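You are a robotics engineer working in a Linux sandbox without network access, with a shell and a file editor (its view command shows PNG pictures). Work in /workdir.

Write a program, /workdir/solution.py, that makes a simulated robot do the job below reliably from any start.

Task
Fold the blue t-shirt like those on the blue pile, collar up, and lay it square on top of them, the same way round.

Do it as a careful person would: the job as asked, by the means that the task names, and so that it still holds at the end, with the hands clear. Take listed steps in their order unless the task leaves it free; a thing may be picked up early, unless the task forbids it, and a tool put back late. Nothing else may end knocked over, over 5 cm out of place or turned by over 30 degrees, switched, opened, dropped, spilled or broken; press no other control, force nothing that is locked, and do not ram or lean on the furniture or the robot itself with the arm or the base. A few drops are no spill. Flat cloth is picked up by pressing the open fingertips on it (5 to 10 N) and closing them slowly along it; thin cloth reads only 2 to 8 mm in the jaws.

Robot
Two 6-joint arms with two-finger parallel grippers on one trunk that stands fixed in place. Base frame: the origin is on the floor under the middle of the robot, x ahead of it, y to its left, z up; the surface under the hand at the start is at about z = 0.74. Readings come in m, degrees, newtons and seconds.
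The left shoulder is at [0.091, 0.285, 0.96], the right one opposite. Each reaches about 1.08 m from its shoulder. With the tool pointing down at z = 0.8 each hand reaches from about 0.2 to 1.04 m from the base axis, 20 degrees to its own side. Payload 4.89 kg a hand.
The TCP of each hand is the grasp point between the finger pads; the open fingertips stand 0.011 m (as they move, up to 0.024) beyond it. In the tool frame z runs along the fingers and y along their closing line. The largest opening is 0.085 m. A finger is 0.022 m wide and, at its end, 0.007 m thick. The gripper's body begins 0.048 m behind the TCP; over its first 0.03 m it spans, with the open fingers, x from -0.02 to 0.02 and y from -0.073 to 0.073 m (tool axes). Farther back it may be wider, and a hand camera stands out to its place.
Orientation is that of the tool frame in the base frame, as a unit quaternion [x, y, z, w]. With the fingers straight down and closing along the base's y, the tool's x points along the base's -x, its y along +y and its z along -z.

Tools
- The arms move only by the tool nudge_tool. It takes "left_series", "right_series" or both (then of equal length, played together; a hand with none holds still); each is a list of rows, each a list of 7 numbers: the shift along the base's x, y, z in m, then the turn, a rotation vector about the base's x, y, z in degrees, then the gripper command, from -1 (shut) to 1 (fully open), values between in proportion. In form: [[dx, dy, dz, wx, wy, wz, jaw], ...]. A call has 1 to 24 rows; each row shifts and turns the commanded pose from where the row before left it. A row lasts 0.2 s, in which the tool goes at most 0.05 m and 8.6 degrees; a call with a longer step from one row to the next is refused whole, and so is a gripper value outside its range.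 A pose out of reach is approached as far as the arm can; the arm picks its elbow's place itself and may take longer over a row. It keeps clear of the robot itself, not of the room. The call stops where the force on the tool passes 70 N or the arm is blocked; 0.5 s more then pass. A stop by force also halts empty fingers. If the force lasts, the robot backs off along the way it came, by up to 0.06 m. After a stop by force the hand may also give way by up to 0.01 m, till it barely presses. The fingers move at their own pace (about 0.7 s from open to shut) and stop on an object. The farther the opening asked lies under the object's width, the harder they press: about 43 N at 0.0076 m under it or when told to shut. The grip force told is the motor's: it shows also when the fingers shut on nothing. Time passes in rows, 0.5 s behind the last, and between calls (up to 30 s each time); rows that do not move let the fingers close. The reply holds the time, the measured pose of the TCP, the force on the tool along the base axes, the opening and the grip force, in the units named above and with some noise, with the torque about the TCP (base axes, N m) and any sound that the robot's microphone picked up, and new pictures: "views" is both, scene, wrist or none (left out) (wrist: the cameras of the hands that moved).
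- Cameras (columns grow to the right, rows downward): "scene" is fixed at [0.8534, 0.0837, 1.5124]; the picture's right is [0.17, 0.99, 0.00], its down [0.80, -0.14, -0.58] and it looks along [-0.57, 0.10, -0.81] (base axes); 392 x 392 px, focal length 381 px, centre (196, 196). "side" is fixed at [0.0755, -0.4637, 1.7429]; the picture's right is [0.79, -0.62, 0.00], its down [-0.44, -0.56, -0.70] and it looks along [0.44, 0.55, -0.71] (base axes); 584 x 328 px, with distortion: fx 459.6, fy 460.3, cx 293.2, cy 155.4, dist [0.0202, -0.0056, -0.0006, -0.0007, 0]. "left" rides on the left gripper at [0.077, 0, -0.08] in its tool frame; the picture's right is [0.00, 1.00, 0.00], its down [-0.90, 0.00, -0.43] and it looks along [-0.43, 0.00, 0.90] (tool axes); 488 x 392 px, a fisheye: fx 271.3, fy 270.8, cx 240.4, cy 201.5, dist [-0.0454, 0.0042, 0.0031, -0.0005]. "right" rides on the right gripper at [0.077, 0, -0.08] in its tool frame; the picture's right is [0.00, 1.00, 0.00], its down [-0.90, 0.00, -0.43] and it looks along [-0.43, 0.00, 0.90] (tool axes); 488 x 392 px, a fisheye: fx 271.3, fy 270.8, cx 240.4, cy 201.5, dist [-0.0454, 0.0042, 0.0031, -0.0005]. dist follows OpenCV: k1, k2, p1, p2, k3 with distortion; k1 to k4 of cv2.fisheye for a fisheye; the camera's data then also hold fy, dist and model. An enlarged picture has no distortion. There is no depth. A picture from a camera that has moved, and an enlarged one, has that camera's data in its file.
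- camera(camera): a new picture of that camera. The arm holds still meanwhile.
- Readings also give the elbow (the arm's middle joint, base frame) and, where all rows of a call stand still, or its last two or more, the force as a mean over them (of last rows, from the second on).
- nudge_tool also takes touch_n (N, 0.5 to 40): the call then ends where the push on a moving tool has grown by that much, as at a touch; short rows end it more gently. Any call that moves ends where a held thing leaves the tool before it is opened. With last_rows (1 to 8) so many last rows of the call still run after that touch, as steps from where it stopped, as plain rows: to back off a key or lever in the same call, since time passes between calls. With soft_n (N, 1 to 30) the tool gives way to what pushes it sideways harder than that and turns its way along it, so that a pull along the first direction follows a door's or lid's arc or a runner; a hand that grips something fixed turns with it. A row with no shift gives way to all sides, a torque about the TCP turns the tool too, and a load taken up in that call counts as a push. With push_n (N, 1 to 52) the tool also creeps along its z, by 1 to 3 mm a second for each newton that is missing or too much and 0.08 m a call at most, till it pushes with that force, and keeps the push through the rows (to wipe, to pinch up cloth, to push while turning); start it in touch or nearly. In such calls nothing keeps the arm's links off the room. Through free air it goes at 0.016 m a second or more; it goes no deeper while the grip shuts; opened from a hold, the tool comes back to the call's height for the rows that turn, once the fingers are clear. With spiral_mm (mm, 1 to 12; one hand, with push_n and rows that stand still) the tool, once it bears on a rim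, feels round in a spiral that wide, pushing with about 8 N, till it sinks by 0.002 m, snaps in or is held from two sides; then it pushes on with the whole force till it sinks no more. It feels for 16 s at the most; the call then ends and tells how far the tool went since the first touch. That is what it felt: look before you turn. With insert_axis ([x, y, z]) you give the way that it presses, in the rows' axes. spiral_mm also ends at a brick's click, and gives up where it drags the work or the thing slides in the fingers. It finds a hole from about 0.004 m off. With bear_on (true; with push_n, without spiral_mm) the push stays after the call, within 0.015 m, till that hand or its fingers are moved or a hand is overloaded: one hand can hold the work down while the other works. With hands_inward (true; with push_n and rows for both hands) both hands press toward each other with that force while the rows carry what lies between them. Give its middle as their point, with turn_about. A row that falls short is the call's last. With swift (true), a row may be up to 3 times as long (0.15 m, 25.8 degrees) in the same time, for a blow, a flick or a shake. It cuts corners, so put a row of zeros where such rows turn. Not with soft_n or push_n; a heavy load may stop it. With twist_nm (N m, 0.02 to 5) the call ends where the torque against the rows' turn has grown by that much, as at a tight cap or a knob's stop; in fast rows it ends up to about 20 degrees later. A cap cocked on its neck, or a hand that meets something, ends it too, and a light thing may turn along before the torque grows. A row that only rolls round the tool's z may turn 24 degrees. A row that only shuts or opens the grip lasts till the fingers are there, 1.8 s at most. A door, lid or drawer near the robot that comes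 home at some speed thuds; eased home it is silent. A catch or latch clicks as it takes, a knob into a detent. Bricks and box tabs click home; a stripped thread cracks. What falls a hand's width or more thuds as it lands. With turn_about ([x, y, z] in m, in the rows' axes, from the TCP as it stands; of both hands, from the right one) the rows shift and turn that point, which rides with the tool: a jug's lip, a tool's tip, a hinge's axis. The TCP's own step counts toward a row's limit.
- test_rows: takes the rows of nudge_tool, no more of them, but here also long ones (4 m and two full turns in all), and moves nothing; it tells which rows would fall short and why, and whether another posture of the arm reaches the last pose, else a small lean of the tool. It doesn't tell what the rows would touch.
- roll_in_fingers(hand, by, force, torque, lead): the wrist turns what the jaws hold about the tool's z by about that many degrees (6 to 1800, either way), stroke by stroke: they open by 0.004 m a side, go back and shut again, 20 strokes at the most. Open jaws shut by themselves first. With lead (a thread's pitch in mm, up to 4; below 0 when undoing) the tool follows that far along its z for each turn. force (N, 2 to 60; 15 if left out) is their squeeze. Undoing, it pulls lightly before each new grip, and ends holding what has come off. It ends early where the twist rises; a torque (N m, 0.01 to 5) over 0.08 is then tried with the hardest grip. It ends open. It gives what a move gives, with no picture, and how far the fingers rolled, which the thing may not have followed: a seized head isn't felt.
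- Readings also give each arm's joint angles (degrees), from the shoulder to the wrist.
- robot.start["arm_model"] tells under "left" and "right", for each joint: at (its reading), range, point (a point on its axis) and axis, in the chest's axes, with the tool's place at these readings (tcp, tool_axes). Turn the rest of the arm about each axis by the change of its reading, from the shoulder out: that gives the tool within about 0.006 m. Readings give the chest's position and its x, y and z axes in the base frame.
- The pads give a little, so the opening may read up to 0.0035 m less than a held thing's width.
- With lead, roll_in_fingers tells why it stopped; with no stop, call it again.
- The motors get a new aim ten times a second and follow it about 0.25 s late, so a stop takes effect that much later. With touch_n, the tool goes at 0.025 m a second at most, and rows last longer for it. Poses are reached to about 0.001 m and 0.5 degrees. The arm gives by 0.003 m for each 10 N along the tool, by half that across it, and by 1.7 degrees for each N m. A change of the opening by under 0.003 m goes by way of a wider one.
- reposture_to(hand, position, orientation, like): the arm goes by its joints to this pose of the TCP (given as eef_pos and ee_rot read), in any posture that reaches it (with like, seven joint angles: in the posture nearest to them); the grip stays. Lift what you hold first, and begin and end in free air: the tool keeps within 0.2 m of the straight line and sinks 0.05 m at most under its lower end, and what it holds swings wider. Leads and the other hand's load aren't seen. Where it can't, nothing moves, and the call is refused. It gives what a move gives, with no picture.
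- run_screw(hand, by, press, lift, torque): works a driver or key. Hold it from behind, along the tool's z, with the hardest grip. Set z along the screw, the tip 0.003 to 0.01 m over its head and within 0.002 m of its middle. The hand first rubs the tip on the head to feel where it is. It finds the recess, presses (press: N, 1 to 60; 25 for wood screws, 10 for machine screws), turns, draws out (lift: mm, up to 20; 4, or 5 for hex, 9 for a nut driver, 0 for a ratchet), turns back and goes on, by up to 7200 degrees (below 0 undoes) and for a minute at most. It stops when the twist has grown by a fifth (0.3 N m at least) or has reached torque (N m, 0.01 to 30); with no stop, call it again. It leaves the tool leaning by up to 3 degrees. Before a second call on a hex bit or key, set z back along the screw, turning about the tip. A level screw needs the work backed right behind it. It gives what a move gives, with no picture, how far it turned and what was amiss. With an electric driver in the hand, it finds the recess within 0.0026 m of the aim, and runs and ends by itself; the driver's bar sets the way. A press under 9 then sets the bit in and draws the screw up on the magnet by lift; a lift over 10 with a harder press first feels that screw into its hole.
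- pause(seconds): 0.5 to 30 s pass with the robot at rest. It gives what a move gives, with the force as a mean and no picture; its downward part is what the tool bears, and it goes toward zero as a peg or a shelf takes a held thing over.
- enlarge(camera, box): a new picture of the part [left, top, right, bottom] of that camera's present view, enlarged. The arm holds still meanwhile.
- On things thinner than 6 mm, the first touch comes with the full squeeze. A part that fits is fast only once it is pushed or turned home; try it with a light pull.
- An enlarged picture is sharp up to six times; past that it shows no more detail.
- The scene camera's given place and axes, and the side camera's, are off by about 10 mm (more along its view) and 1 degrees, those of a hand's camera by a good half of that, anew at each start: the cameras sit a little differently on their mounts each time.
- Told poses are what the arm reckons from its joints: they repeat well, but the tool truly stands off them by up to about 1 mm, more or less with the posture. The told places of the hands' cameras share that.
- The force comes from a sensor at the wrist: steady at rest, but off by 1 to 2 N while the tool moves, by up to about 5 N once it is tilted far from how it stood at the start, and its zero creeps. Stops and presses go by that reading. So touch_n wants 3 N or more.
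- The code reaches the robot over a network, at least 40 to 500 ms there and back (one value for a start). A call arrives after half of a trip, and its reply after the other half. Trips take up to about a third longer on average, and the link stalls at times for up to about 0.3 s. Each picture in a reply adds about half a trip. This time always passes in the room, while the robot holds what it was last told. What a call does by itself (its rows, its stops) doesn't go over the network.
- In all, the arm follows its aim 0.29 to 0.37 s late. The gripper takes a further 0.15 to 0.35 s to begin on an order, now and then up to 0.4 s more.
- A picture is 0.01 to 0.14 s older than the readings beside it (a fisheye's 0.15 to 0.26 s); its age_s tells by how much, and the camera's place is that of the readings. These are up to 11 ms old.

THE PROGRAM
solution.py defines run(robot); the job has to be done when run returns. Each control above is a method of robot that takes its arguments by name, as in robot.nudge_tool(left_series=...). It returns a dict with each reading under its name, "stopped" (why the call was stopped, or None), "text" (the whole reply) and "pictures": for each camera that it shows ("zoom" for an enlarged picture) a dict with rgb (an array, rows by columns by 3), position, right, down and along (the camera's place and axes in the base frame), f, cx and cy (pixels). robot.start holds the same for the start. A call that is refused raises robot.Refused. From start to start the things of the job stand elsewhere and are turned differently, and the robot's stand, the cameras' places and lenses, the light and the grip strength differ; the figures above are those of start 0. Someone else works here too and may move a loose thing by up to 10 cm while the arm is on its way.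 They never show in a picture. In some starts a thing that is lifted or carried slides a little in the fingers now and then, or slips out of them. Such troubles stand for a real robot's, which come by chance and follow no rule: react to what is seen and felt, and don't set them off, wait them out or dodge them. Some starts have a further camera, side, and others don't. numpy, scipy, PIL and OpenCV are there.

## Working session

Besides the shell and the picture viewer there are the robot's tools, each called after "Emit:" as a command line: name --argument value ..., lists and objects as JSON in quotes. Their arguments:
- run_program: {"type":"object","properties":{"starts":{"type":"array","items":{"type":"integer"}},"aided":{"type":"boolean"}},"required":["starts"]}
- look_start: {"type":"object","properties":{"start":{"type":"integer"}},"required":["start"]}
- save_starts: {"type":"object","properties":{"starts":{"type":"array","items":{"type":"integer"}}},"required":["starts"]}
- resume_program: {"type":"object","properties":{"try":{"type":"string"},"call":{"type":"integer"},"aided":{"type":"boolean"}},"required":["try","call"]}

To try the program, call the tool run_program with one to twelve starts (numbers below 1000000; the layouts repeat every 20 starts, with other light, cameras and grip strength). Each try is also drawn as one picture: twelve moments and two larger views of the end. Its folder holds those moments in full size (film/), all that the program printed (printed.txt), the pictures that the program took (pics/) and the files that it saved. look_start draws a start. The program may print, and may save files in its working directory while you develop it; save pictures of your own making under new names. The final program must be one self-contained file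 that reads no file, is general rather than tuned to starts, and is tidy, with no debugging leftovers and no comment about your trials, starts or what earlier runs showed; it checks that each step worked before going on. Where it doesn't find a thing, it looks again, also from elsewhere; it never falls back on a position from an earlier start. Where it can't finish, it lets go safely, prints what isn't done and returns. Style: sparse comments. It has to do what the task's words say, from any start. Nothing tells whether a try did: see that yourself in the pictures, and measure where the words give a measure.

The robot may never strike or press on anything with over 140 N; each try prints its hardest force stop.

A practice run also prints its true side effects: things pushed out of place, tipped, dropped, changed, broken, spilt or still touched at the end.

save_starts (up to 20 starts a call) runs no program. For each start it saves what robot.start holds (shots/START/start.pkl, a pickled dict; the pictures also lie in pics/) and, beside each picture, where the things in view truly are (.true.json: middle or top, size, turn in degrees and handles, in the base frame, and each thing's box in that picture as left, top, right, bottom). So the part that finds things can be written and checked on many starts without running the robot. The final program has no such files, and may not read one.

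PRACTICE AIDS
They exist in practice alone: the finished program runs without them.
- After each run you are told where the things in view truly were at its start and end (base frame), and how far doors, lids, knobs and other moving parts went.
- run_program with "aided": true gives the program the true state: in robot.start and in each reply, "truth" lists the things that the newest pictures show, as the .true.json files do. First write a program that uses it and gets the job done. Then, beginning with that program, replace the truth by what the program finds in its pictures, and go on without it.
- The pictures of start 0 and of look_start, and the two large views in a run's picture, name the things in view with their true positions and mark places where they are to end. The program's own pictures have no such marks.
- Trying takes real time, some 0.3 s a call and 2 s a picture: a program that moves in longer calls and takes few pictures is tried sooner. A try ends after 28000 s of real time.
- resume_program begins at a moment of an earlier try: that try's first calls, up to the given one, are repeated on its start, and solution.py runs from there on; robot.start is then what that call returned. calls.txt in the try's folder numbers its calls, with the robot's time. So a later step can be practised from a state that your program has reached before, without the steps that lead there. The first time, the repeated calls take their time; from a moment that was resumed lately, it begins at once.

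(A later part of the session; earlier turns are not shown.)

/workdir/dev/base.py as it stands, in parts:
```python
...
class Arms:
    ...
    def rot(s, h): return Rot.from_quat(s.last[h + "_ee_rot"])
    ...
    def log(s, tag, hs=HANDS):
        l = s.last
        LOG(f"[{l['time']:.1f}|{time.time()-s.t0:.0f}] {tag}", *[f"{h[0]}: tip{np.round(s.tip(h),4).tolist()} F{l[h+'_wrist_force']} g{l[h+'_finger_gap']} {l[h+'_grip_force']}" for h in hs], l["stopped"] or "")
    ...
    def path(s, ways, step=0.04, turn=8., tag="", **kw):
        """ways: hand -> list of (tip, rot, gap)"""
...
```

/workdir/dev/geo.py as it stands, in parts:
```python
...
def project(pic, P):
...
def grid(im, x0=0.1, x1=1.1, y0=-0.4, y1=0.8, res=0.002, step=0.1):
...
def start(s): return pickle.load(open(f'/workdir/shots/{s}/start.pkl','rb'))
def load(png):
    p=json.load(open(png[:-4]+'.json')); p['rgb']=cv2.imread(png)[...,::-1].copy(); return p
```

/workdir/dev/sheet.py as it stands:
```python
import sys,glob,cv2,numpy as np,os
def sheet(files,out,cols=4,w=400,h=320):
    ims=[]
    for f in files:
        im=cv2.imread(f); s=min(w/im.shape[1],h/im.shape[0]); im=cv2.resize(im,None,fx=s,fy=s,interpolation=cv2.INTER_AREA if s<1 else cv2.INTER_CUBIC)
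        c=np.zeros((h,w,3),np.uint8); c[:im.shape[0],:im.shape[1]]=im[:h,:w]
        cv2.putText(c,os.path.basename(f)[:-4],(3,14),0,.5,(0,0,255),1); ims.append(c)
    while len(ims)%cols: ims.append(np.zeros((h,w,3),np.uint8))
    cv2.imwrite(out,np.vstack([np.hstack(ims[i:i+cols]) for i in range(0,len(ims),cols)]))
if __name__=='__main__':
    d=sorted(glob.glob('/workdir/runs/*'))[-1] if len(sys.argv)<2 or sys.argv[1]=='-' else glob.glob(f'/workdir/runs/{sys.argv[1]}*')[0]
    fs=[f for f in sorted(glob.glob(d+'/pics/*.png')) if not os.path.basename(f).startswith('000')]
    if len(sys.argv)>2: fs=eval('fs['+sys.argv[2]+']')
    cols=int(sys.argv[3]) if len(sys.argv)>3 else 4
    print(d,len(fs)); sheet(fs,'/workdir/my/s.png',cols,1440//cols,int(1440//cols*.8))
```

```bash
cd /workdir; grep -v TRUTH runs/007*/log.txt | cut -c1-100; python3 dev/sheet.py - : 6
```

```text
[80.8|2] go l: tip[0.5954, 0.2333, 0.8299] F[0.7, -2.1, -0.7] g0.085 0.1 r: tip[0.4831, 0.1498, 0.85
[82.5|3]  r: tip[0.4879, 0.1503, 0.7666] F[0.8, 2.5, -0.7] g0.0601 0.1 
[84.5|8]  r: tip[0.527, 0.1498, 0.7674] F[0.4, 2.2, -1.7] g0.0601 0.1 
[87.3|22]  r: tip[0.5081, 0.1505, 0.7512] F[2.4, 2.8, 1.6] g0.007 25.1 
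[89.9|35] go r: tip[0.5225, 0.1493, 0.8101] F[0.6, 2.1, -2.3] g0.0066 22.7 
[92.1|48] go r: tip[0.5483, 0.1511, 0.8612] F[0.4, 1.8, -2.8] g0.0066 22.9 
[95.5|69]  l: tip[0.5949, 0.1631, 0.7777] F[0.2, -2.1, -1.3] g0.085 0.1 
[97.5|81]  l: tip[0.5946, 0.1236, 0.7796] F[-1.8, 2.0, 1.3] g0.0854 0.9 
[100.0|96]  r: tip[0.5068, 0.1523, 0.768] F[1.5, 2.5, -0.5] g0.0066 22.4 
[104.3|125]  l: tip[0.595, 0.1538, 0.7659] F[0.1, -2.1, -0.8] g0.0082 41.9 
[106.2|138] jaws r: tip[0.5069, 0.1524, 0.7677] F[1.4, 2.9, -1.5] g0.0296 0.0 
[110.2|163]  r: tip[0.3803, -0.0496, 0.9004] F[0.1, 0.3, -0.5] g0.0846 0.0 
[113.2|186]  l: tip[0.5946, 0.1033, 0.9753] F[-0.6, -0.4, -0.3] g0.0074 41.4 
[119.3|225]  l: tip[0.4974, 0.5807, 0.9104] F[-0.2, -1.1, -0.4] g0.0074 41.2 
[123.3|253]  l: tip[0.4969, 0.4548, 0.8001] F[0.1, 0.9, 0.8] g0.0074 41.0 
[125.7|269] jaws l: tip[0.4968, 0.4548, 0.8006] F[-0.5, 1.2, 1.9] g0.0296 0.0 
[127.5|279] shift l: tip[0.4969, 0.3854, 0.8002] F[0.1, 1.5, 1.6] g0.0296 0.0 
[130.3|290] go l: tip[0.4996, 0.4697, 0.98] F[-1.2, -1.1, -0.3] g0.085 0.1 
/workdir/runs/007_start0 24
```

View /workdir/my/s.png

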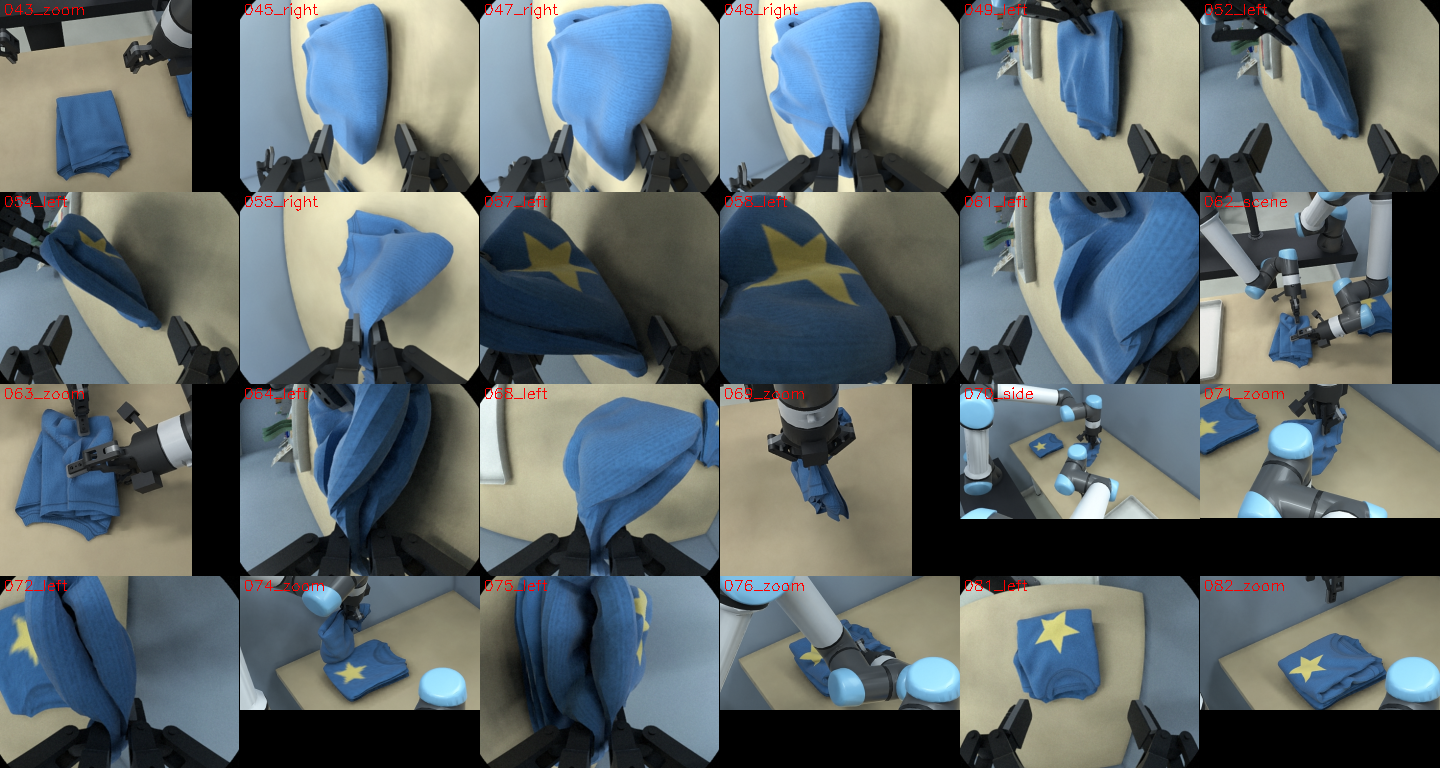

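```bash
cd /workdir/dev; python3 -c "
from geo import *
for s in range(20):
    d=start(s); out=[]
    T={t['name']:t for c in ('left','right') for t in json.load(open(f'../shots/{s}/pics/000_{c}.true.json'))['things']}
    tr=T['white order tray']['centre']; n=np.array(T['blue t-shirt']['neck'])
    for c in ('left','right'):
        p=d['pictures'][c]; im=cv2.blur(p['rgb'].astype(float),(7,7)); y=p['position'][1]
        def at(P):
            u,v=project(p,np.array(P)); return im[int(np.clip(v,0,391)),int(np.clip(u,0,487))]
        cl=at(n+[-.1,.1 if c=='left' else -.1,0]); tb=at([tr[0]+.42,y,.74]); w=at([tr[0]+.6,y,.74]); f=im[370,70]
        L=lambda c: np.log((c[2]+4)/(c[0]+4))
        out.append('cloth %.2f B%3d table %.2f wall %.2f fing %.2f B%3d'%(L(cl)-L(tb),cl[2],L(tb),L(w)-L(tb),L(f)-L(tb),f[2]))
    print(s,' | '.join(out))
"
```

```text
0 cloth 1.07 B166 table -0.20 wall 0.45 fing 0.39 B 30 | cloth 1.06 B213 table -0.20 wall 0.44 fing 0.34 B 50
1 cloth 1.07 B163 table -0.23 wall 0.46 fing 0.41 B 31 | cloth 1.11 B135 table -0.24 wall 0.47 fing 0.33 B 17
2 cloth 1.13 B129 table -0.23 wall 0.47 fing 0.56 B 22 | cloth 1.14 B116 table -0.25 wall 0.47 fing 0.36 B 25
3 cloth 1.10 B118 table -0.28 wall 0.45 fing 0.48 B116 | cloth 1.11 B137 table -0.23 wall 0.47 fing 0.41 B 28
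4 cloth 1.10 B118 table -0.35 wall 0.48 fing 0.55 B 16 | cloth 1.13 B111 table -0.33 wall 0.47 fing 0.31 B  6
5 cloth 1.10 B153 table -0.18 wall 0.49 fing 0.38 B 20 | cloth 1.09 B163 table -0.14 wall 0.48 fing 0.48 B 25
6 cloth 1.13 B119 table -0.31 wall 0.48 fing 0.49 B 13 | cloth 1.09 B143 table -0.37 wall 0.45 fing 0.39 B 16
7 cloth 1.04 B166 table -0.30 wall 0.46 fing 0.37 B 18 | cloth 1.10 B168 table -0.29 wall 0.45 fing 0.43 B155
8 cloth 1.11 B124 table -0.26 wall 0.46 fing 0.34 B 28 | cloth 1.11 B122 table -0.26 wall 0.45 fing 0.43 B 15
9 cloth 1.11 B126 table -0.26 wall 0.48 fing 0.32 B  7 | cloth 1.12 B126 table -0.29 wall 0.47 fing 0.45 B 14
10 cloth 1.09 B159 table -0.19 wall 0.46 fing 0.55 B 25 | cloth 1.08 B145 table -0.26 wall 0.45 fing 0.40 B 22
11 cloth 1.12 B137 table -0.21 wall 0.48 fing 0.42 B 22 | cloth 1.11 B133 table -0.27 wall 0.47 fing 0.44 B 12
12 cloth 1.07 B146 table -0.20 wall 0.46 fing 0.38 B 21 | cloth 1.09 B156 table -0.22 wall 0.45 fing 0.37 B 16
13 cloth 1.11 B124 table -0.21 wall 0.48 fing 0.44 B 31 | cloth 1.12 B144 table -0.19 wall 0.46 fing 0.40 B 17
14 cloth 1.10 B157 table -0.34 wall 0.47 fing 0.36 B 24 | cloth 1.12 B129 table -0.33 wall 0.48 fing 0.48 B133
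15 cloth 1.07 B135 table -0.19 wall 0.47 fing 0.34 B 22 | cloth 1.13 B108 table -0.28 wall 0.47 fing 0.34 B 17
16 cloth 1.10 B131 table -0.34 wall 0.48 fing 0.41 B 22 | cloth 1.08 B159 table -0.29 wall 0.46 fing 0.33 B 17
17 cloth 1.09 B145 table -0.29 wall 0.49 fing 0.39 B 19 | cloth 1.11 B135 table -0.24 wall 0.47 fing 0.37 B 13
18 cloth 1.08 B143 table -0.21 wall 0.49 fing 0.37 B 28 | cloth 1.08 B159 table -0.30 wall 0.47 fing 0.41 B 24
19 cloth 1.09 B157 table -0.28 wall 0.45 fing 0.45 B 20 | cloth 1.08 B166 table -0.32 wall 0.46 fing 0.28 B 39
```

```bash
mkdir -p /workdir/src; cd /workdir; cat > src/a_head.py <<'EOF'
"""Folds a t-shirt that lies face down and turns it over onto its pile.

Both sides are folded in, the hem is brought up to the shoulders, and the packet
is taken by its side and laid collar up on the pile. Only the hand cameras are used.
"""
import cv2
import numpy as np
from scipy import ndimage
from scipy.optimize import least_squares
from scipy.spatial import cKDTree
from scipy.spatial.transform import Rotation as Rot

HANDS = ("left", "right")
SIDE = {"left": 1, "right": -1}
UP = np.array([0.0, 0.0, 1.0])
TABLE_Z = 0.74
TIP = 0.024  # shut fingertips beyond the TCP
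OPEN = 0.085
FINGER = 0.007


class GiveUp(Exception):
    pass


class Stopped(Exception):
    pass


def unit(deg):
    return np.array([np.cos(np.radians(deg)), np.sin(np.radians(deg))])


def heading(v):
    return float(np.degrees(np.arctan2(v[1], v[0])))


def wrap(deg, period=360.0):
    return (deg + period / 2) % period - period / 2


class Frame:
    """Plane coordinates: u runs toward the collar, v to its left."""

    def __init__(self, origin, yaw):
        self.origin, self.yaw = np.asarray(origin, float), yaw
        self.axes = np.array([unit(yaw), unit(yaw + 90)])

    def local(self, xy):
        return (np.asarray(xy)[..., :2] - self.origin) @ self.axes.T

    def world(self, uv):
        return np.asarray(uv) @ self.axes + self.origin
EOF
cat > src/b_vision.py <<'EOF'


# ---------------------------------------------------------------- seeing

CELL = 0.002
CORNER = np.array([0.08, -0.50])
GRID = np.stack(np.meshgrid(np.arange(540), np.arange(680), indexing="ij"), -1) * CELL + CORNER


def disc(radius):
    size = 2 * int(round(radius)) + 1
    return cv2.getStructuringElement(cv2.MORPH_ELLIPSE, (size, size))


def grow(mask, radius):
    return cv2.dilate(mask.astype(np.uint8), disc(radius)) > 0


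def shrink(mask, radius):
    return cv2.erode(mask.astype(np.uint8), disc(radius)) > 0


def blobs(mask):
    labels, count = ndimage.label(mask)
    sizes = np.bincount(labels.ravel())[1:]
    return [labels == k + 1 for k in np.argsort(-sizes)[:6]]


def area(mask):
    return mask.sum() * CELL ** 2


def outline(mask):
    contours, _ = cv2.findContours(mask.astype(np.uint8), cv2.RETR_EXTERNAL, cv2.CHAIN_APPROX_NONE)
    return max(contours, key=len)[:, 0, ::-1] * CELL + CORNER


def lookup(grid, xy):
    index = np.rint((np.asarray(xy) - CORNER) / CELL).astype(int)
    index = np.clip(index, 0, np.array(grid.shape) - 1)
    return grid[index[..., 0], index[..., 1]]


class View:
    """A fisheye picture, sorted into blue cloth, its yellow print and the table."""

    def __init__(self, hand, pic, mounts):
        self.hand, self.pic, self.mounts = hand, pic, mounts
        rgb = cv2.GaussianBlur(np.asarray(pic["rgb"], np.float32), (0, 0), 0.8)
        tint = np.log((rgb[..., 2] + 4) / (rgb[..., 0] + 4))
        green = np.log((rgb[..., 1] + 4) / (rgb[..., 0] + 4))
        wood = (tint < -0.08) & (tint > -0.55) & (green > -0.3) & (rgb[..., 0] > 50)
        level = -0.25
        if wood.sum() > 2000:
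            counts, edges = np.histogram(tint[wood], 47, (-0.55, -0.08))
            level = edges[ndimage.gaussian_filter1d(counts.astype(float), 2).argmax()] + 0.005
        self.tint = tint - level
        self.blue = grow(shrink((self.tint > 0.8) & (rgb[..., 2] > 24), 1), 1)
        self.table = grow(shrink((abs(self.tint) < 0.16) & (rgb[..., 0] > 30), 1), 1)
        self.yellow = grow(shrink((self.tint < -0.25) & (green > -0.3) & (rgb[..., 0] > 60), 1), 1)
        self.cloth = (self.tint > 0.52) & grow(self.blue, 2) | grow(self.yellow, 5)

    def camera(self, mount=None):
        mount = self.mounts[self.hand] if mount is None else mount
        axes = np.array([self.pic[k] for k in ("right", "down", "along")], float).T
        return self.pic["position"] + axes @ mount[3:], axes @ Rot.from_rotvec(mount[:3]).as_matrix()

    def distort(self, theta):
        return 1 + theta ** 2 * np.polyval(np.asarray(self.pic["dist"])[3::-1], theta ** 2)

    def project(self, points):
        position, axes = self.camera()
        p = (points - position) @ axes
        r = np.hypot(p[..., 0], p[..., 1]) + 1e-9
        theta = np.minimum(np.arctan2(r, p[..., 2]), 1.5)
        scale = (theta * self.distort(theta) / r)[..., None]
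        return p[..., :2] * scale * [self.pic["f"], self.pic["fy"]] + [self.pic["cx"] - 0.5, self.pic["cy"] - 0.5]

    def rays(self, pixels):
        q = (pixels + 0.5 - [self.pic["cx"], self.pic["cy"]]) / [self.pic["f"], self.pic["fy"]]
        r = theta = np.linalg.norm(q, axis=1) + 1e-9
        for _ in range(6):
            theta = r / self.distort(theta)
        return np.column_stack([q * (np.sin(theta) / r)[:, None], np.cos(theta)])

    def land(self, rays, z, mount=None):
        position, axes = self.camera(mount)
        d = rays @ axes.T
        return position[:2] + d[:, :2] * ((z - position[2]) / np.minimum(d[:, 2], -1e-3))[:, None]

    def sample(self, image, xy, z):
        uv = self.project(np.dstack([xy, np.full(xy.shape[:2], z)])).astype(np.float32)
        return cv2.remap(image.astype(np.float32), uv[..., 0], uv[..., 1], cv2.INTER_LINEAR)

    def votes(self, z):
        """Seen from above: 1 for cloth, -1 for bare table, 0 where neither shows."""
        bare = grow(self.table, 2) & ~self.cloth
        return self.sample(self.cloth.astype(np.float32) - bare, GRID, z)

    def edge_rays(self):
        """Rays to the places where cloth meets the table."""
        fine = cv2.resize(self.tint.astype(np.float32), None, fx=3, fy=3, interpolation=cv2.INTER_LINEAR)
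        contours, _ = cv2.findContours((fine > 0.52).astype(np.uint8), cv2.RETR_LIST, cv2.CHAIN_APPROX_NONE)
        points = np.vstack([np.zeros((0, 2), int)] + [c[::3, 0] for c in contours if len(c) > 90])
        good = grow(self.blue, 3) & grow(self.table, 4)
        good[:4] = good[-4:] = good[:, :4] = good[:, -4:] = False
        points = points[good[points[:, 1] // 3, points[:, 0] // 3]]
        return self.rays((points + 0.5) / 3 - 0.5)


def cloth_map(views, z):
    votes = sum(view.votes(z) for view in views)
    return ndimage.binary_fill_holes(grow(shrink(votes > 0.01, 1), 1))


def split_pile(mask):
    """The largest piece of cloth and the rest, parted also where they touch."""
    cores = blobs(shrink(mask, 0.05 / CELL))
    if len(cores) < 2:
        return None, None
    distance = [ndimage.distance_transform_edt(~core) * CELL for core in cores[:2]]
    pile = mask & (distance[1] < 0.075) & (distance[1] < distance[0])
    return blobs(mask & ~pile)[0], blobs(pile)[0]


def calibrate(views, region, z):
    """Fits the cameras' mounts so that a flat outline is the same in all views."""
    mounts = views[0].mounts
    rays = [view.edge_rays() for view in views]
    rays = [r[lookup(region, view.land(r, z))] for view, r in zip(views, rays)]
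    used = [(view, r) for view, r in zip(views, rays) if len(r) > 100]
    if {view.hand for view, _ in used} != set(HANDS):
        return np.inf
    spread = np.tile([0.012] * 3 + [0.006] * 3, 2)

    def landed(x):
        x = dict(zip(HANDS, (x * spread).reshape(2, 6)))
        return [view.land(r, z, x[view.hand]) for view, r in used]

    def misses(x, pairs):
        p = landed(x)
        return np.concatenate([((p[i][a] - p[j][b]) * n).sum(1) for i, j, a, b, n in pairs])

    x = np.zeros(12)
    for gate in (0.03, 0.015, 0.008, 0.005):
        points, pairs = landed(x), []
        for j, target in enumerate(points):
            tree = cKDTree(target)
            near = target[tree.query(target, 9)[1]]
            near -= near.mean(1, keepdims=True)
            normals = np.linalg.eigh(near.transpose(0, 2, 1) @ near)[1][..., 0]
            for i in range(j):
                a = np.arange(0, len(points[i]), 4)
                gap, b = tree.query(points[i][a])
                pairs.append((i, j, a[gap < gate], b[gap < gate], normals[b[gap < gate]]))
        x = least_squares(lambda x: np.append(misses(x, pairs) / 0.002, x * 0.7), x, loss="soft_l1", max_nfev=12).x
    mounts.update(zip(HANDS, (x * spread).reshape(2, 6)))
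    points = landed(x)
    gaps = [cKDTree(np.vstack(points[:i] + points[i + 1:])).query(p)[0] for i, p in enumerate(points)]
    return max(np.percentile(gap, 70) for gap in gaps)
EOF
cat > dev/tv.py <<'EOF'
import sys,time,glob
sys.path.insert(0,'/workdir/dev')
import geo
for f in sorted(glob.glob('/workdir/src/*.py')): exec(open(f).read())
EOF
cd dev; python3 -c "
from tv import *
for names in (['005_left','006_right','009_left','010_right','013_right','016_left'],['000_left','000_right','005_left','006_right','013_right','016_left'],['005_left','006_right','013_right','016_left'],['000_left','000_right','005_left','006_right','009_left','010_right','012_left','013_right','016_left','017_right','020_left','021_right']):
    t=time.time()
    M={h:np.zeros(6) for h in HANDS}
    V=[View(n[4:],geo.load(f'../runs/004_start0/pics/{n}.png'),M) for n in names]
    sh,pile=split_pile(cloth_map(V,.742))
    r=calibrate(V,grow(sh,15)&~grow(pile,20),.742)
    sh,pile=split_pile(cloth_map(V,.742)); o=outline(sh)
    print(round(r,4),round(time.time()-t,1),[np.round(m*1000,1).tolist() for m in M.values()])
    print('   ',[np.round(o[(o@d).argmax()],3).tolist() for d in [(-1,-1),(-1,1),(.25,1),(.25,-1)]],GRID[sh].mean(0))
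cv2.imwrite('../my/t.png',(sh*255+pile*120).astype(np.uint8)[::-1,::-1])
"
```

```text
0.0007 0.6 [[6.4, -9.0, 4.0, -1.0, 3.6, 14.0], [-5.7, -11.2, 18.6, -3.2, -6.5, 3.9]]
    [[0.316, -0.018], [0.328, 0.306], [0.662, 0.388], [0.648, -0.122]] [0.54283349 0.13629047]
0.0008 0.5 [[10.5, -3.4, -4.8, -3.0, 4.4, 9.3], [-6.8, -7.1, 10.0, -6.2, -6.2, 1.4]]
    [[0.316, -0.02], [0.324, 0.304], [0.662, 0.392], [0.65, -0.122]] [0.5427083  0.13699927]
0.0008 0.3 [[5.9, -11.7, 7.5, -0.1, 4.2, 15.2], [-6.1, -12.4, 22.6, -2.4, -7.5, 4.6]]
    [[0.316, -0.016], [0.33, 0.306], [0.664, 0.386], [0.648, -0.122]] [0.54267985 0.13563212]
0.0007 1.0 [[7.2, -4.9, -6.8, -1.7, 2.2, 9.0], [-6.3, -6.2, 7.6, -6.9, -5.5, 0.5]]
    [[0.316, -0.022], [0.324, 0.306], [0.662, 0.392], [0.652, -0.122]] [0.54270471 0.13708923]
```

```bash
cd /workdir/dev; python3 -c "
from tv import *
ims=[]
for s,h in [(1,'left'),(2,'left'),(5,'right'),(9,'right')]:
    d=geo.start(s); M={h:np.zeros(6) for h in HANDS}; v=View(h,d['pictures'][h],M)
    R=Rot.from_quat(d[h+'_ee_rot']); p=np.array(d[h+'_eef_pos'])
    im=cv2.resize((255*(v.pic['rgb']/255)**.6).astype(np.uint8),None,fx=3,fy=3,interpolation=cv2.INTER_CUBIC)
    for sg in (1,-1):
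        P=np.array([[.011,.0495,.011],[.011,.0425,.011],[-.011,.0425,.011],[-.011,.0425,-.02]])*[1,sg,1]
        uv=(v.project(R.apply(P)+p)+.5)*3
        cv2.polylines(im,[np.int32(uv)],False,(255,0,0),1)
    ims.append(im[700:1020,360:1120])
cv2.imwrite('../my/t.png',np.vstack([np.hstack(ims[:2]),np.hstack(ims[2:])])[...,::-1])
"
```

```text
(no output)
```

View /workdir/my/t.png

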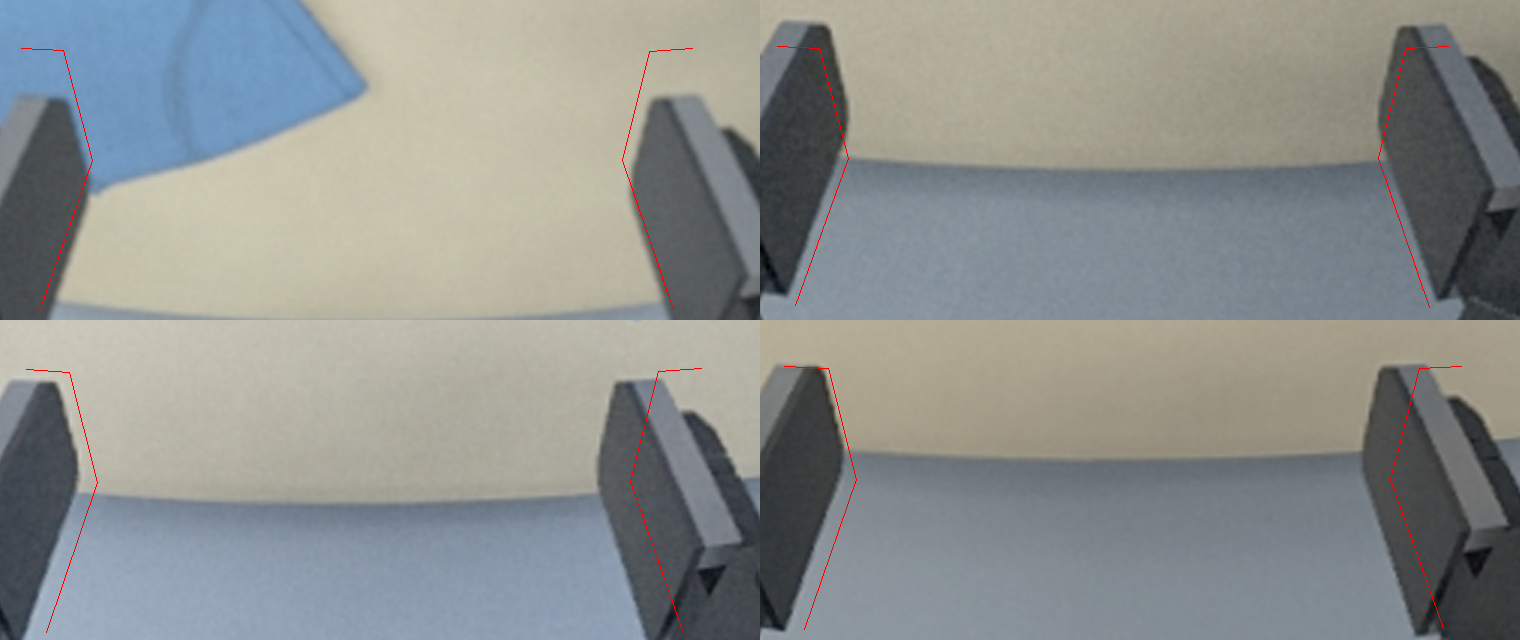

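```bash
cd /workdir; python3 - <<'EOF'
s=open('src/b_vision.py').read()
s=s.replace('''    def project(self, points):
        position, axes = self.camera()
''','''    def project(self, points, mount=None):
        position, axes = self.camera(mount)
''')
s=s.replace('''    def __init__(self, hand, pic, mounts):
        self.hand, self.pic, self.mounts = hand, pic, mounts
''','''    def __init__(self, hand, pic, tool, mounts):
        self.hand, self.pic, self.tool, self.mounts = hand, pic, tool, mounts
''')
i=s.index('def calibrate')
s=s[:i]+'''def finger_misfit(views):
    """Finds the open fingertips in one camera; returns their miss in pixels as a function of its mount."""
    w, y, z = 0.011, OPEN / 2, 0.011
    edges = [([w, y + 0.003, z], [w, y + 0.006, z]), ([-w, y, z - 0.008], [-w, y, z - 0.028]),
             ([w, y + FINGER, z - 0.002], [w, y + FINGER, z - 0.008])]
    view, (tcp, rot) = views[0], views[0].tool
    image = np.log(np.max([np.max(v.pic["rgb"], axis=2) for v in views], axis=0).astype(np.float32) + 60)
    points, normals = [], []
    for side in (1, -1):
        inside = view.project(tcp + rot.apply([0, side * (y + 0.003), 0]), np.zeros(6))
        for ends in edges:
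            line = tcp + rot.apply(np.linspace(*ends, 5) * [1, side, 1])
            pixels = view.project(line, np.zeros(6))
            normal = unit(heading(pixels[-1] - pixels[0]) + 90)
            points.append(line)
            normals.append([normal * np.sign(normal @ (pixels[2] - inside))] * 5)
    points, normals = np.vstack(points), np.vstack(normals)

    def contrast(pixels, reach):
        ahead, behind = (np.moveaxis((pixels + s * reach * normals)[..., ::-1], -1, 0) for s in (1, -1))
        return ndimage.map_coordinates(image, ahead, order=1) - ndimage.map_coordinates(image, behind, order=1)

    pixels = view.project(points, np.zeros(6))
    shifts = np.mgrid[-50:51, -50:51].reshape(2, -1).T
    score = np.clip(contrast(pixels + shifts[:, None], 2), -0.3, 0.3).reshape(101, 101, 2, -1).sum(-1)
    both = ndimage.maximum_filter(score, (13, 7, 1)).sum(-1).ravel()
    near = np.all(abs(shifts - shifts[both.argmax()]) <= [6, 3], axis=1)
    pixels += np.repeat(shifts[near][score.reshape(-1, 2)[near].argmax(0)], len(points) // 2, axis=0)
    steps = np.linspace(-3, 3, 25)
    rise = np.maximum(contrast(pixels + steps[:, None, None] * normals, 1), 1e-3) ** 4
    pixels += (steps @ rise / rise.sum(0))[:, None] * normals
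    return lambda mount: ((view.project(points, mount) - pixels) * normals).sum(1)


'''+s[i:]
s=s.replace('''    x = np.zeros(12)
    for gate''','''    def costs(x, pairs):
        tips = [misfit(mount) for misfit, mount in zip(fingers, (x * spread).reshape(2, 6))]
        return np.concatenate([misses(x, pairs) / 0.003, *tips, x * 0.7])

    x = np.zeros(12)
    for gate''')
s=s.replace('''least_squares(lambda x: np.append(misses(x, pairs) / 0.002, x * 0.7), x, loss="soft_l1", max_nfev=12).x''','''least_squares(costs, x, args=(pairs,), loss="soft_l1", max_nfev=15).x''')
s=s.replace('''    spread = np.tile(''','''    fingers = [finger_misfit([view for view in views if view.hand == hand]) for hand in HANDS]
    spread = np.tile(''')
s=s.replace("so that a flat outline is the same in all views","to their fingertips and so that a flat outline is the same in all views")
open('src/b_vision.py','w').write(s)
open('dev/tv.py','a').write('''
def mkview(h,pic,M):
    pic['position']=np.array(pic['position'])
    A=np.array([pic[k] for k in ('right','down','along')]).T
    T=np.array([[0,1,0],[-.9025,0,-.4307],[-.4307,0,.9025]]).T
    R=Rot.from_matrix(A@T.T)
    return View(h,pic,(pic['position']-R.apply([.0772,0,-.0798]),R),M)
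''')
EOF
cd dev; python3 -c "
from tv import *
for names in (['005_left','006_right','009_left','010_right','013_right','016_left'],['000_left','000_right','005_left','006_right','013_right','016_left'],['005_left','006_right','013_right','016_left'],['000_left','000_right','005_left','006_right','009_left','010_right','012_left','013_right','016_left','017_right','020_left','021_right']):
    t=time.time()
    M={h:np.zeros(6) for h in HANDS}
    V=[mkview(n[4:],geo.load(f'../runs/004_start0/pics/{n}.png'),M) for n in names]
    sh,pile=split_pile(cloth_map(V,.742))
    r=calibrate(V,grow(sh,15)&~grow(pile,20),.742)
    sh,pile=split_pile(cloth_map(V,.742)); o=outline(sh)
    print(round(r,4),round(time.time()-t,1),[np.round(m*1000,1).tolist() for m in M.values()])
    print('   ',[np.round(o[(o@d).argmax()],3).tolist() for d in [(-1,-1),(-1,1),(.25,1),(.25,-1)]],GRID[sh].mean(0), [np.round(f(o[(abs(o[:,0]-x)<.01),1]),4) for x in (.34,.55) for f in (np.min,np.max)], o[abs(o[:,1]-.14)<.01,0].min())
for h in HANDS: print(np.round(finger_misfit([v for v in V if v.hand==h])(M[h]).reshape(6,5).mean(1),2))
A=[]
for s in range(20):
  for h in HANDS:
    f=finger_misfit([mkview(h,geo.start(s)['pictures'][h],M)]); sp=np.array([.012]*3+[.006]*3)
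    x=least_squares(lambda x:np.append(f(x*sp),.7*x),np.zeros(6),loss='soft_l1').x*sp
    A.append([*x*1000,*f(x).reshape(6,5).mean(1),abs(f(x)).max()])
A=np.array(A); print(np.round(A.mean(0),2),np.round(A.std(0),2),np.round(A[:,-1],1),sep='\n')
"
```

```text
0.0008 0.7 [[2.7, -8.9, -3.8, -0.1, 0.3, 11.7], [-6.6, -8.7, 12.2, -4.9, -6.3, 2.3]]
    [[0.316, -0.02], [0.326, 0.306], [0.662, 0.39], [0.65, -0.122]] [0.54287329 0.13667532] [np.float64(-0.022), np.float64(0.306), np.float64(-0.028), np.float64(0.3)] 0.32
0.0008 0.6 [[4.9, -7.4, -9.1, -0.4, 0.5, 9.9], [-7.2, -7.6, 8.5, -5.5, -6.1, 1.3]]
    [[0.316, -0.02], [0.326, 0.306], [0.658, 0.394], [0.65, -0.122]] [0.54260663 0.13754071] [np.float64(-0.024), np.float64(0.304), np.float64(-0.028), np.float64(0.302)] 0.318
0.0012 0.4 [[3.0, -8.9, -6.4, 0.0, 0.2, 10.9], [-7.2, -8.5, 10.4, -5.1, -6.6, 2.2]]
    [[0.316, -0.018], [0.324, 0.304], [0.66, 0.392], [0.65, -0.122]] [0.54267295 0.13683709] [np.float64(-0.024), np.float64(0.304), np.float64(-0.028), np.float64(0.302)] 0.318
0.0007 1.2 [[5.0, -6.8, -8.8, -0.7, 0.7, 9.6], [-6.8, -7.2, 7.3, -6.0, -5.7, 0.7]]
    [[0.316, -0.022], [0.324, 0.306], [0.66, 0.392], [0.652, -0.122]] [0.54258173 0.13737203] [np.float64(-0.024), np.float64(0.304), np.float64(-0.028), np.float64(0.302)] 0.318
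[ 0.62 -2.67  6.62 -0.07  0.37 -0.12]
[ 4.06  0.14  0.12  3.23  3.13 -1.86]
[ 2.17e+01  2.80e+00 -2.00e-01  6.90e-01  6.40e-01  3.20e-01  5.00e-02
  5.30e-01  2.50e-01 -1.00e-02  3.00e-01  1.30e-01  1.67e+00]
[17.84  8.29  8.67  3.2   2.75  4.45  0.12  0.46  0.24  0.05  0.37  0.38
  1.06]
[3.7 0.8 1.  2.2 0.8 0.6 1.1 1.9 3.5 0.6 1.2 0.6 1.1 2.8 0.8 1.9 2.1 0.7
 2.  0.6 0.7 4.2 3.4 0.9 1.  0.7 1.  0.6 0.6 1.8 1.  3.8 2.9 1.9 2.4 1.1
 3.1 2.5 2.5 0.6]
```

```bash
cd /workdir/dev; cat > tf.py <<'EOF'
from tv import *
M={h:np.zeros(6) for h in HANDS}
names=['000_left','000_right','005_left','006_right','013_right','016_left']
V=[mkview(n[4:],geo.load(f'../runs/004_start0/pics/{n}.png'),M) for n in names]
G=[[v for v in V if v.hand==h] for h in HANDS]+[[mkview(h,geo.start(s)['pictures'][h],M)] for s,h in [(4,'left'),(10,'right')]]
ims=[]
for vs in G:
    f=finger_misfit(vs); c=dict(zip(f.__code__.co_freevars,[x.cell_contents for x in f.__closure__]))
    im=np.max([v.pic['rgb'] for v in vs],0)
    im=cv2.resize((255*(im/255)**.6).astype(np.uint8),None,fx=3,fy=3,interpolation=cv2.INTER_CUBIC)
    for p in c['pixels']: cv2.circle(im,tuple(np.int32((p+.5)*3).tolist()),2,(255,0,0),-1)
    ims.append(im[710:1030,330:1130])
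cv2.imwrite('../my/t.png',cv2.resize(np.vstack([np.hstack(ims[:2]),np.hstack(ims[2:])])[...,::-1],None,fx=.75,fy=.75))
EOF
python3 tf.py
```

```text
(no output)
```

View /workdir/my/t.png

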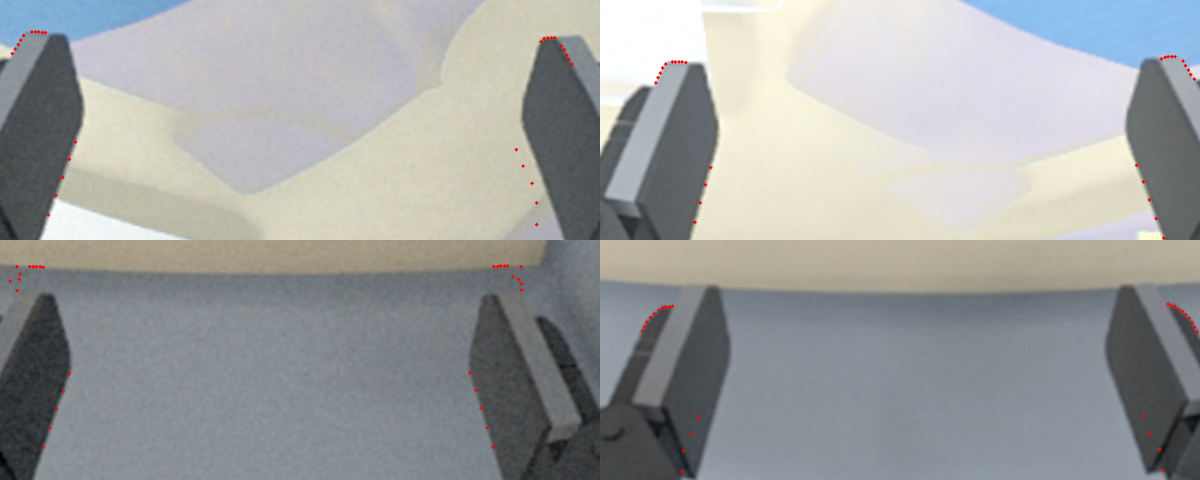

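```bash
cd /workdir; python3 - <<'EOF'
s=open('src/b_vision.py').read()
i=s.index('def finger_misfit'); j=s.index('def calibrate')
s=s[:i]+'''def finger_misfit(views):
    """Finds the open fingertips in one camera; returns their miss in pixels as a function of its mount."""
    w, y, z = 0.011, OPEN / 2, 0.011
    edges = [([w, y + 0.003, z], [w, y + 0.006, z]), ([-w, y, z - 0.008], [-w, y, z - 0.028]),
             ([w, y + FINGER, z - 0.002], [w, y + FINGER, z - 0.008]), ([0.008, y + 0.001, z], [-0.006, y + 0.001, z])]
    view, (tcp, rot) = views[0], views[0].tool
    image = np.log(np.max([np.max(v.pic["rgb"], axis=2) for v in views], axis=0).astype(np.float32) + 60)
    points, normals = [], []
    for side in (1, -1):
        inside = view.project(tcp + rot.apply([0, side * (y + 0.003), 0]), np.zeros(6))
        for ends in edges:
            line = tcp + rot.apply(np.linspace(*ends, 5) * [1, side, 1])
            pixels = view.project(line, np.zeros(6))
            normal = unit(heading(pixels[-1] - pixels[0]) + 90)
            points.append(line)
            normals.append([normal * np.sign(normal @ (pixels[2] - inside))] * 5)
    points, normals = np.vstack(points), np.vstack(normals)

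    def contrast(pixels, reach):
        ahead, behind = (np.moveaxis((pixels + s * reach * normals)[..., ::-1], -1, 0) for s in (1, -1))
        return ndimage.map_coordinates(image, ahead, order=1) - ndimage.map_coordinates(image, behind, order=1)

    shifts = np.mgrid[-18:19, -18:19, -18:19].reshape(3, -1, 1).transpose(1, 2, 0) * 0.001
    trials = view.project(points + shifts, np.zeros(6))
    pixels = trials[np.clip(contrast(trials, 2.5), -0.3, 0.4).sum(1).argmax()]
    steps = np.linspace(-3.5, 3.5, 29)
    rise = np.maximum(contrast(pixels + steps[:, None, None] * normals, 1), 1e-3) ** 4
    pixels = pixels + (steps @ rise / rise.sum(0))[:, None] * normals
    return lambda mount: ((view.project(points, mount) - pixels) * normals).sum(1)


'''+s[j:]
open('src/b_vision.py','w').write(s)
EOF
cd dev; python3 -c "
from tv import *
for names in (['005_left','006_right','009_left','010_right','013_right','016_left'],['000_left','000_right','005_left','006_right','013_right','016_left'],['005_left','006_right','013_right','016_left'],['000_left','000_right','005_left','006_right','009_left','010_right','012_left','013_right','016_left','017_right','020_left','021_right']):
    t=time.time()
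    M={h:np.zeros(6) for h in HANDS}
    V=[mkview(n[4:],geo.load(f'../runs/004_start0/pics/{n}.png'),M) for n in names]
    sh,pile=split_pile(cloth_map(V,.742))
    r=calibrate(V,grow(sh,15)&~grow(pile,20),.742)
    sh,pile=split_pile(cloth_map(V,.742)); o=outline(sh)
    print(round(r,4),round(time.time()-t,1),[np.round(m*1000,1).tolist() for m in M.values()])
    print('   ',[np.round(o[(o@d).argmax()],3).tolist() for d in [(-1,-1),(-1,1),(.25,1),(.25,-1)]],GRID[sh].mean(0), np.round([f(o[(abs(o[:,0]-x)<.01),1]) for x in (.34,.55) for f in (np.min,np.max)],4), o[abs(o[:,1]-.14)<.01,0].min())
for h in HANDS: print(np.round(finger_misfit([v for v in V if v.hand==h])(M[h]).reshape(8,5).mean(1),2))
A=[]
for s in range(20):
  for h in HANDS:
    f=finger_misfit([mkview(h,geo.start(s)['pictures'][h],M)]); sp=np.array([.012]*3+[.006]*3)
    x=least_squares(lambda x:np.append(f(x*sp),.7*x),np.zeros(6),loss='soft_l1').x*sp
    A.append([*x*1000,*f(x).reshape(8,5).mean(1),abs(f(x)).max()])
A=np.array(A); np.set_printoptions(suppress=True,linewidth=200); print(np.round(np.median(A,0),2),np.round(A.std(0),2),np.round(A[:,-1],1),sep='\n')
"
```

```text
0.0008 1.3 [[3.9, -7.2, -2.2, -1.1, 1.2, 11.5], [-6.1, -9.3, 13.2, -4.7, -6.2, 2.1]]
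    [[0.316, -0.018], [0.326, 0.306], [0.662, 0.39], [0.65, -0.122]] [0.54288713 0.1366161 ] [-0.022  0.306 -0.028  0.3  ] 0.318
0.0008 1.1 [[6.7, -5.6, -7.7, -1.7, 1.8, 10.1], [-6.7, -8.1, 8.8, -5.3, -6.0, 1.4]]
    [[0.316, -0.02], [0.324, 0.304], [0.66, 0.392], [0.65, -0.122]] [0.54260744 0.13736483] [-0.024  0.304 -0.028  0.302] 0.318
0.001 1.0 [[3.7, -7.5, -3.4, -1.1, 1.1, 11.4], [-6.0, -9.4, 12.6, -4.7, -6.3, 1.9]]
    [[0.316, -0.02], [0.328, 0.306], [0.662, 0.39], [0.65, -0.122]] [0.54276545 0.13652529] [-0.022  0.304 -0.028  0.302] 0.318
0.0007 1.6 [[6.5, -5.1, -7.2, -1.7, 1.7, 9.5], [-6.8, -7.6, 7.5, -5.8, -5.8, 0.8]]
    [[0.316, -0.02], [0.324, 0.306], [0.66, 0.392], [0.65, -0.122]] [0.54256941 0.13726598] [-0.024  0.304 -0.028  0.302] 0.318
[ 2.41  1.31 -0.62 -2.24  2.09  1.81 -1.02 -1.72]
[ 3.76  0.49 -0.1  -1.58  3.04  2.94 -1.59  0.04]
[39.31 -0.13 -1.25  0.6   3.06 -1.68  0.86  0.85 -0.45 -2.76  0.86  0.95 -0.4  -2.82  3.12]
[21.12 10.85  4.43  3.1   3.6   6.41  0.4   0.48  0.77  1.19  0.21  0.36  0.27  0.76  0.35]
[3.5 3.2 2.9 2.6 3.1 4.  3.  3.4 3.4 3.  3.5 3.  3.1 2.6 3.1 3.2 3.5 3.5 2.8 3.  3.1 3.9 3.6 3.2 3.  3.1 3.  2.9 3.1 3.  2.6 3.5 3.3 2.6 3.8 3.2 3.2 2.6 3.2 3.7]
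```

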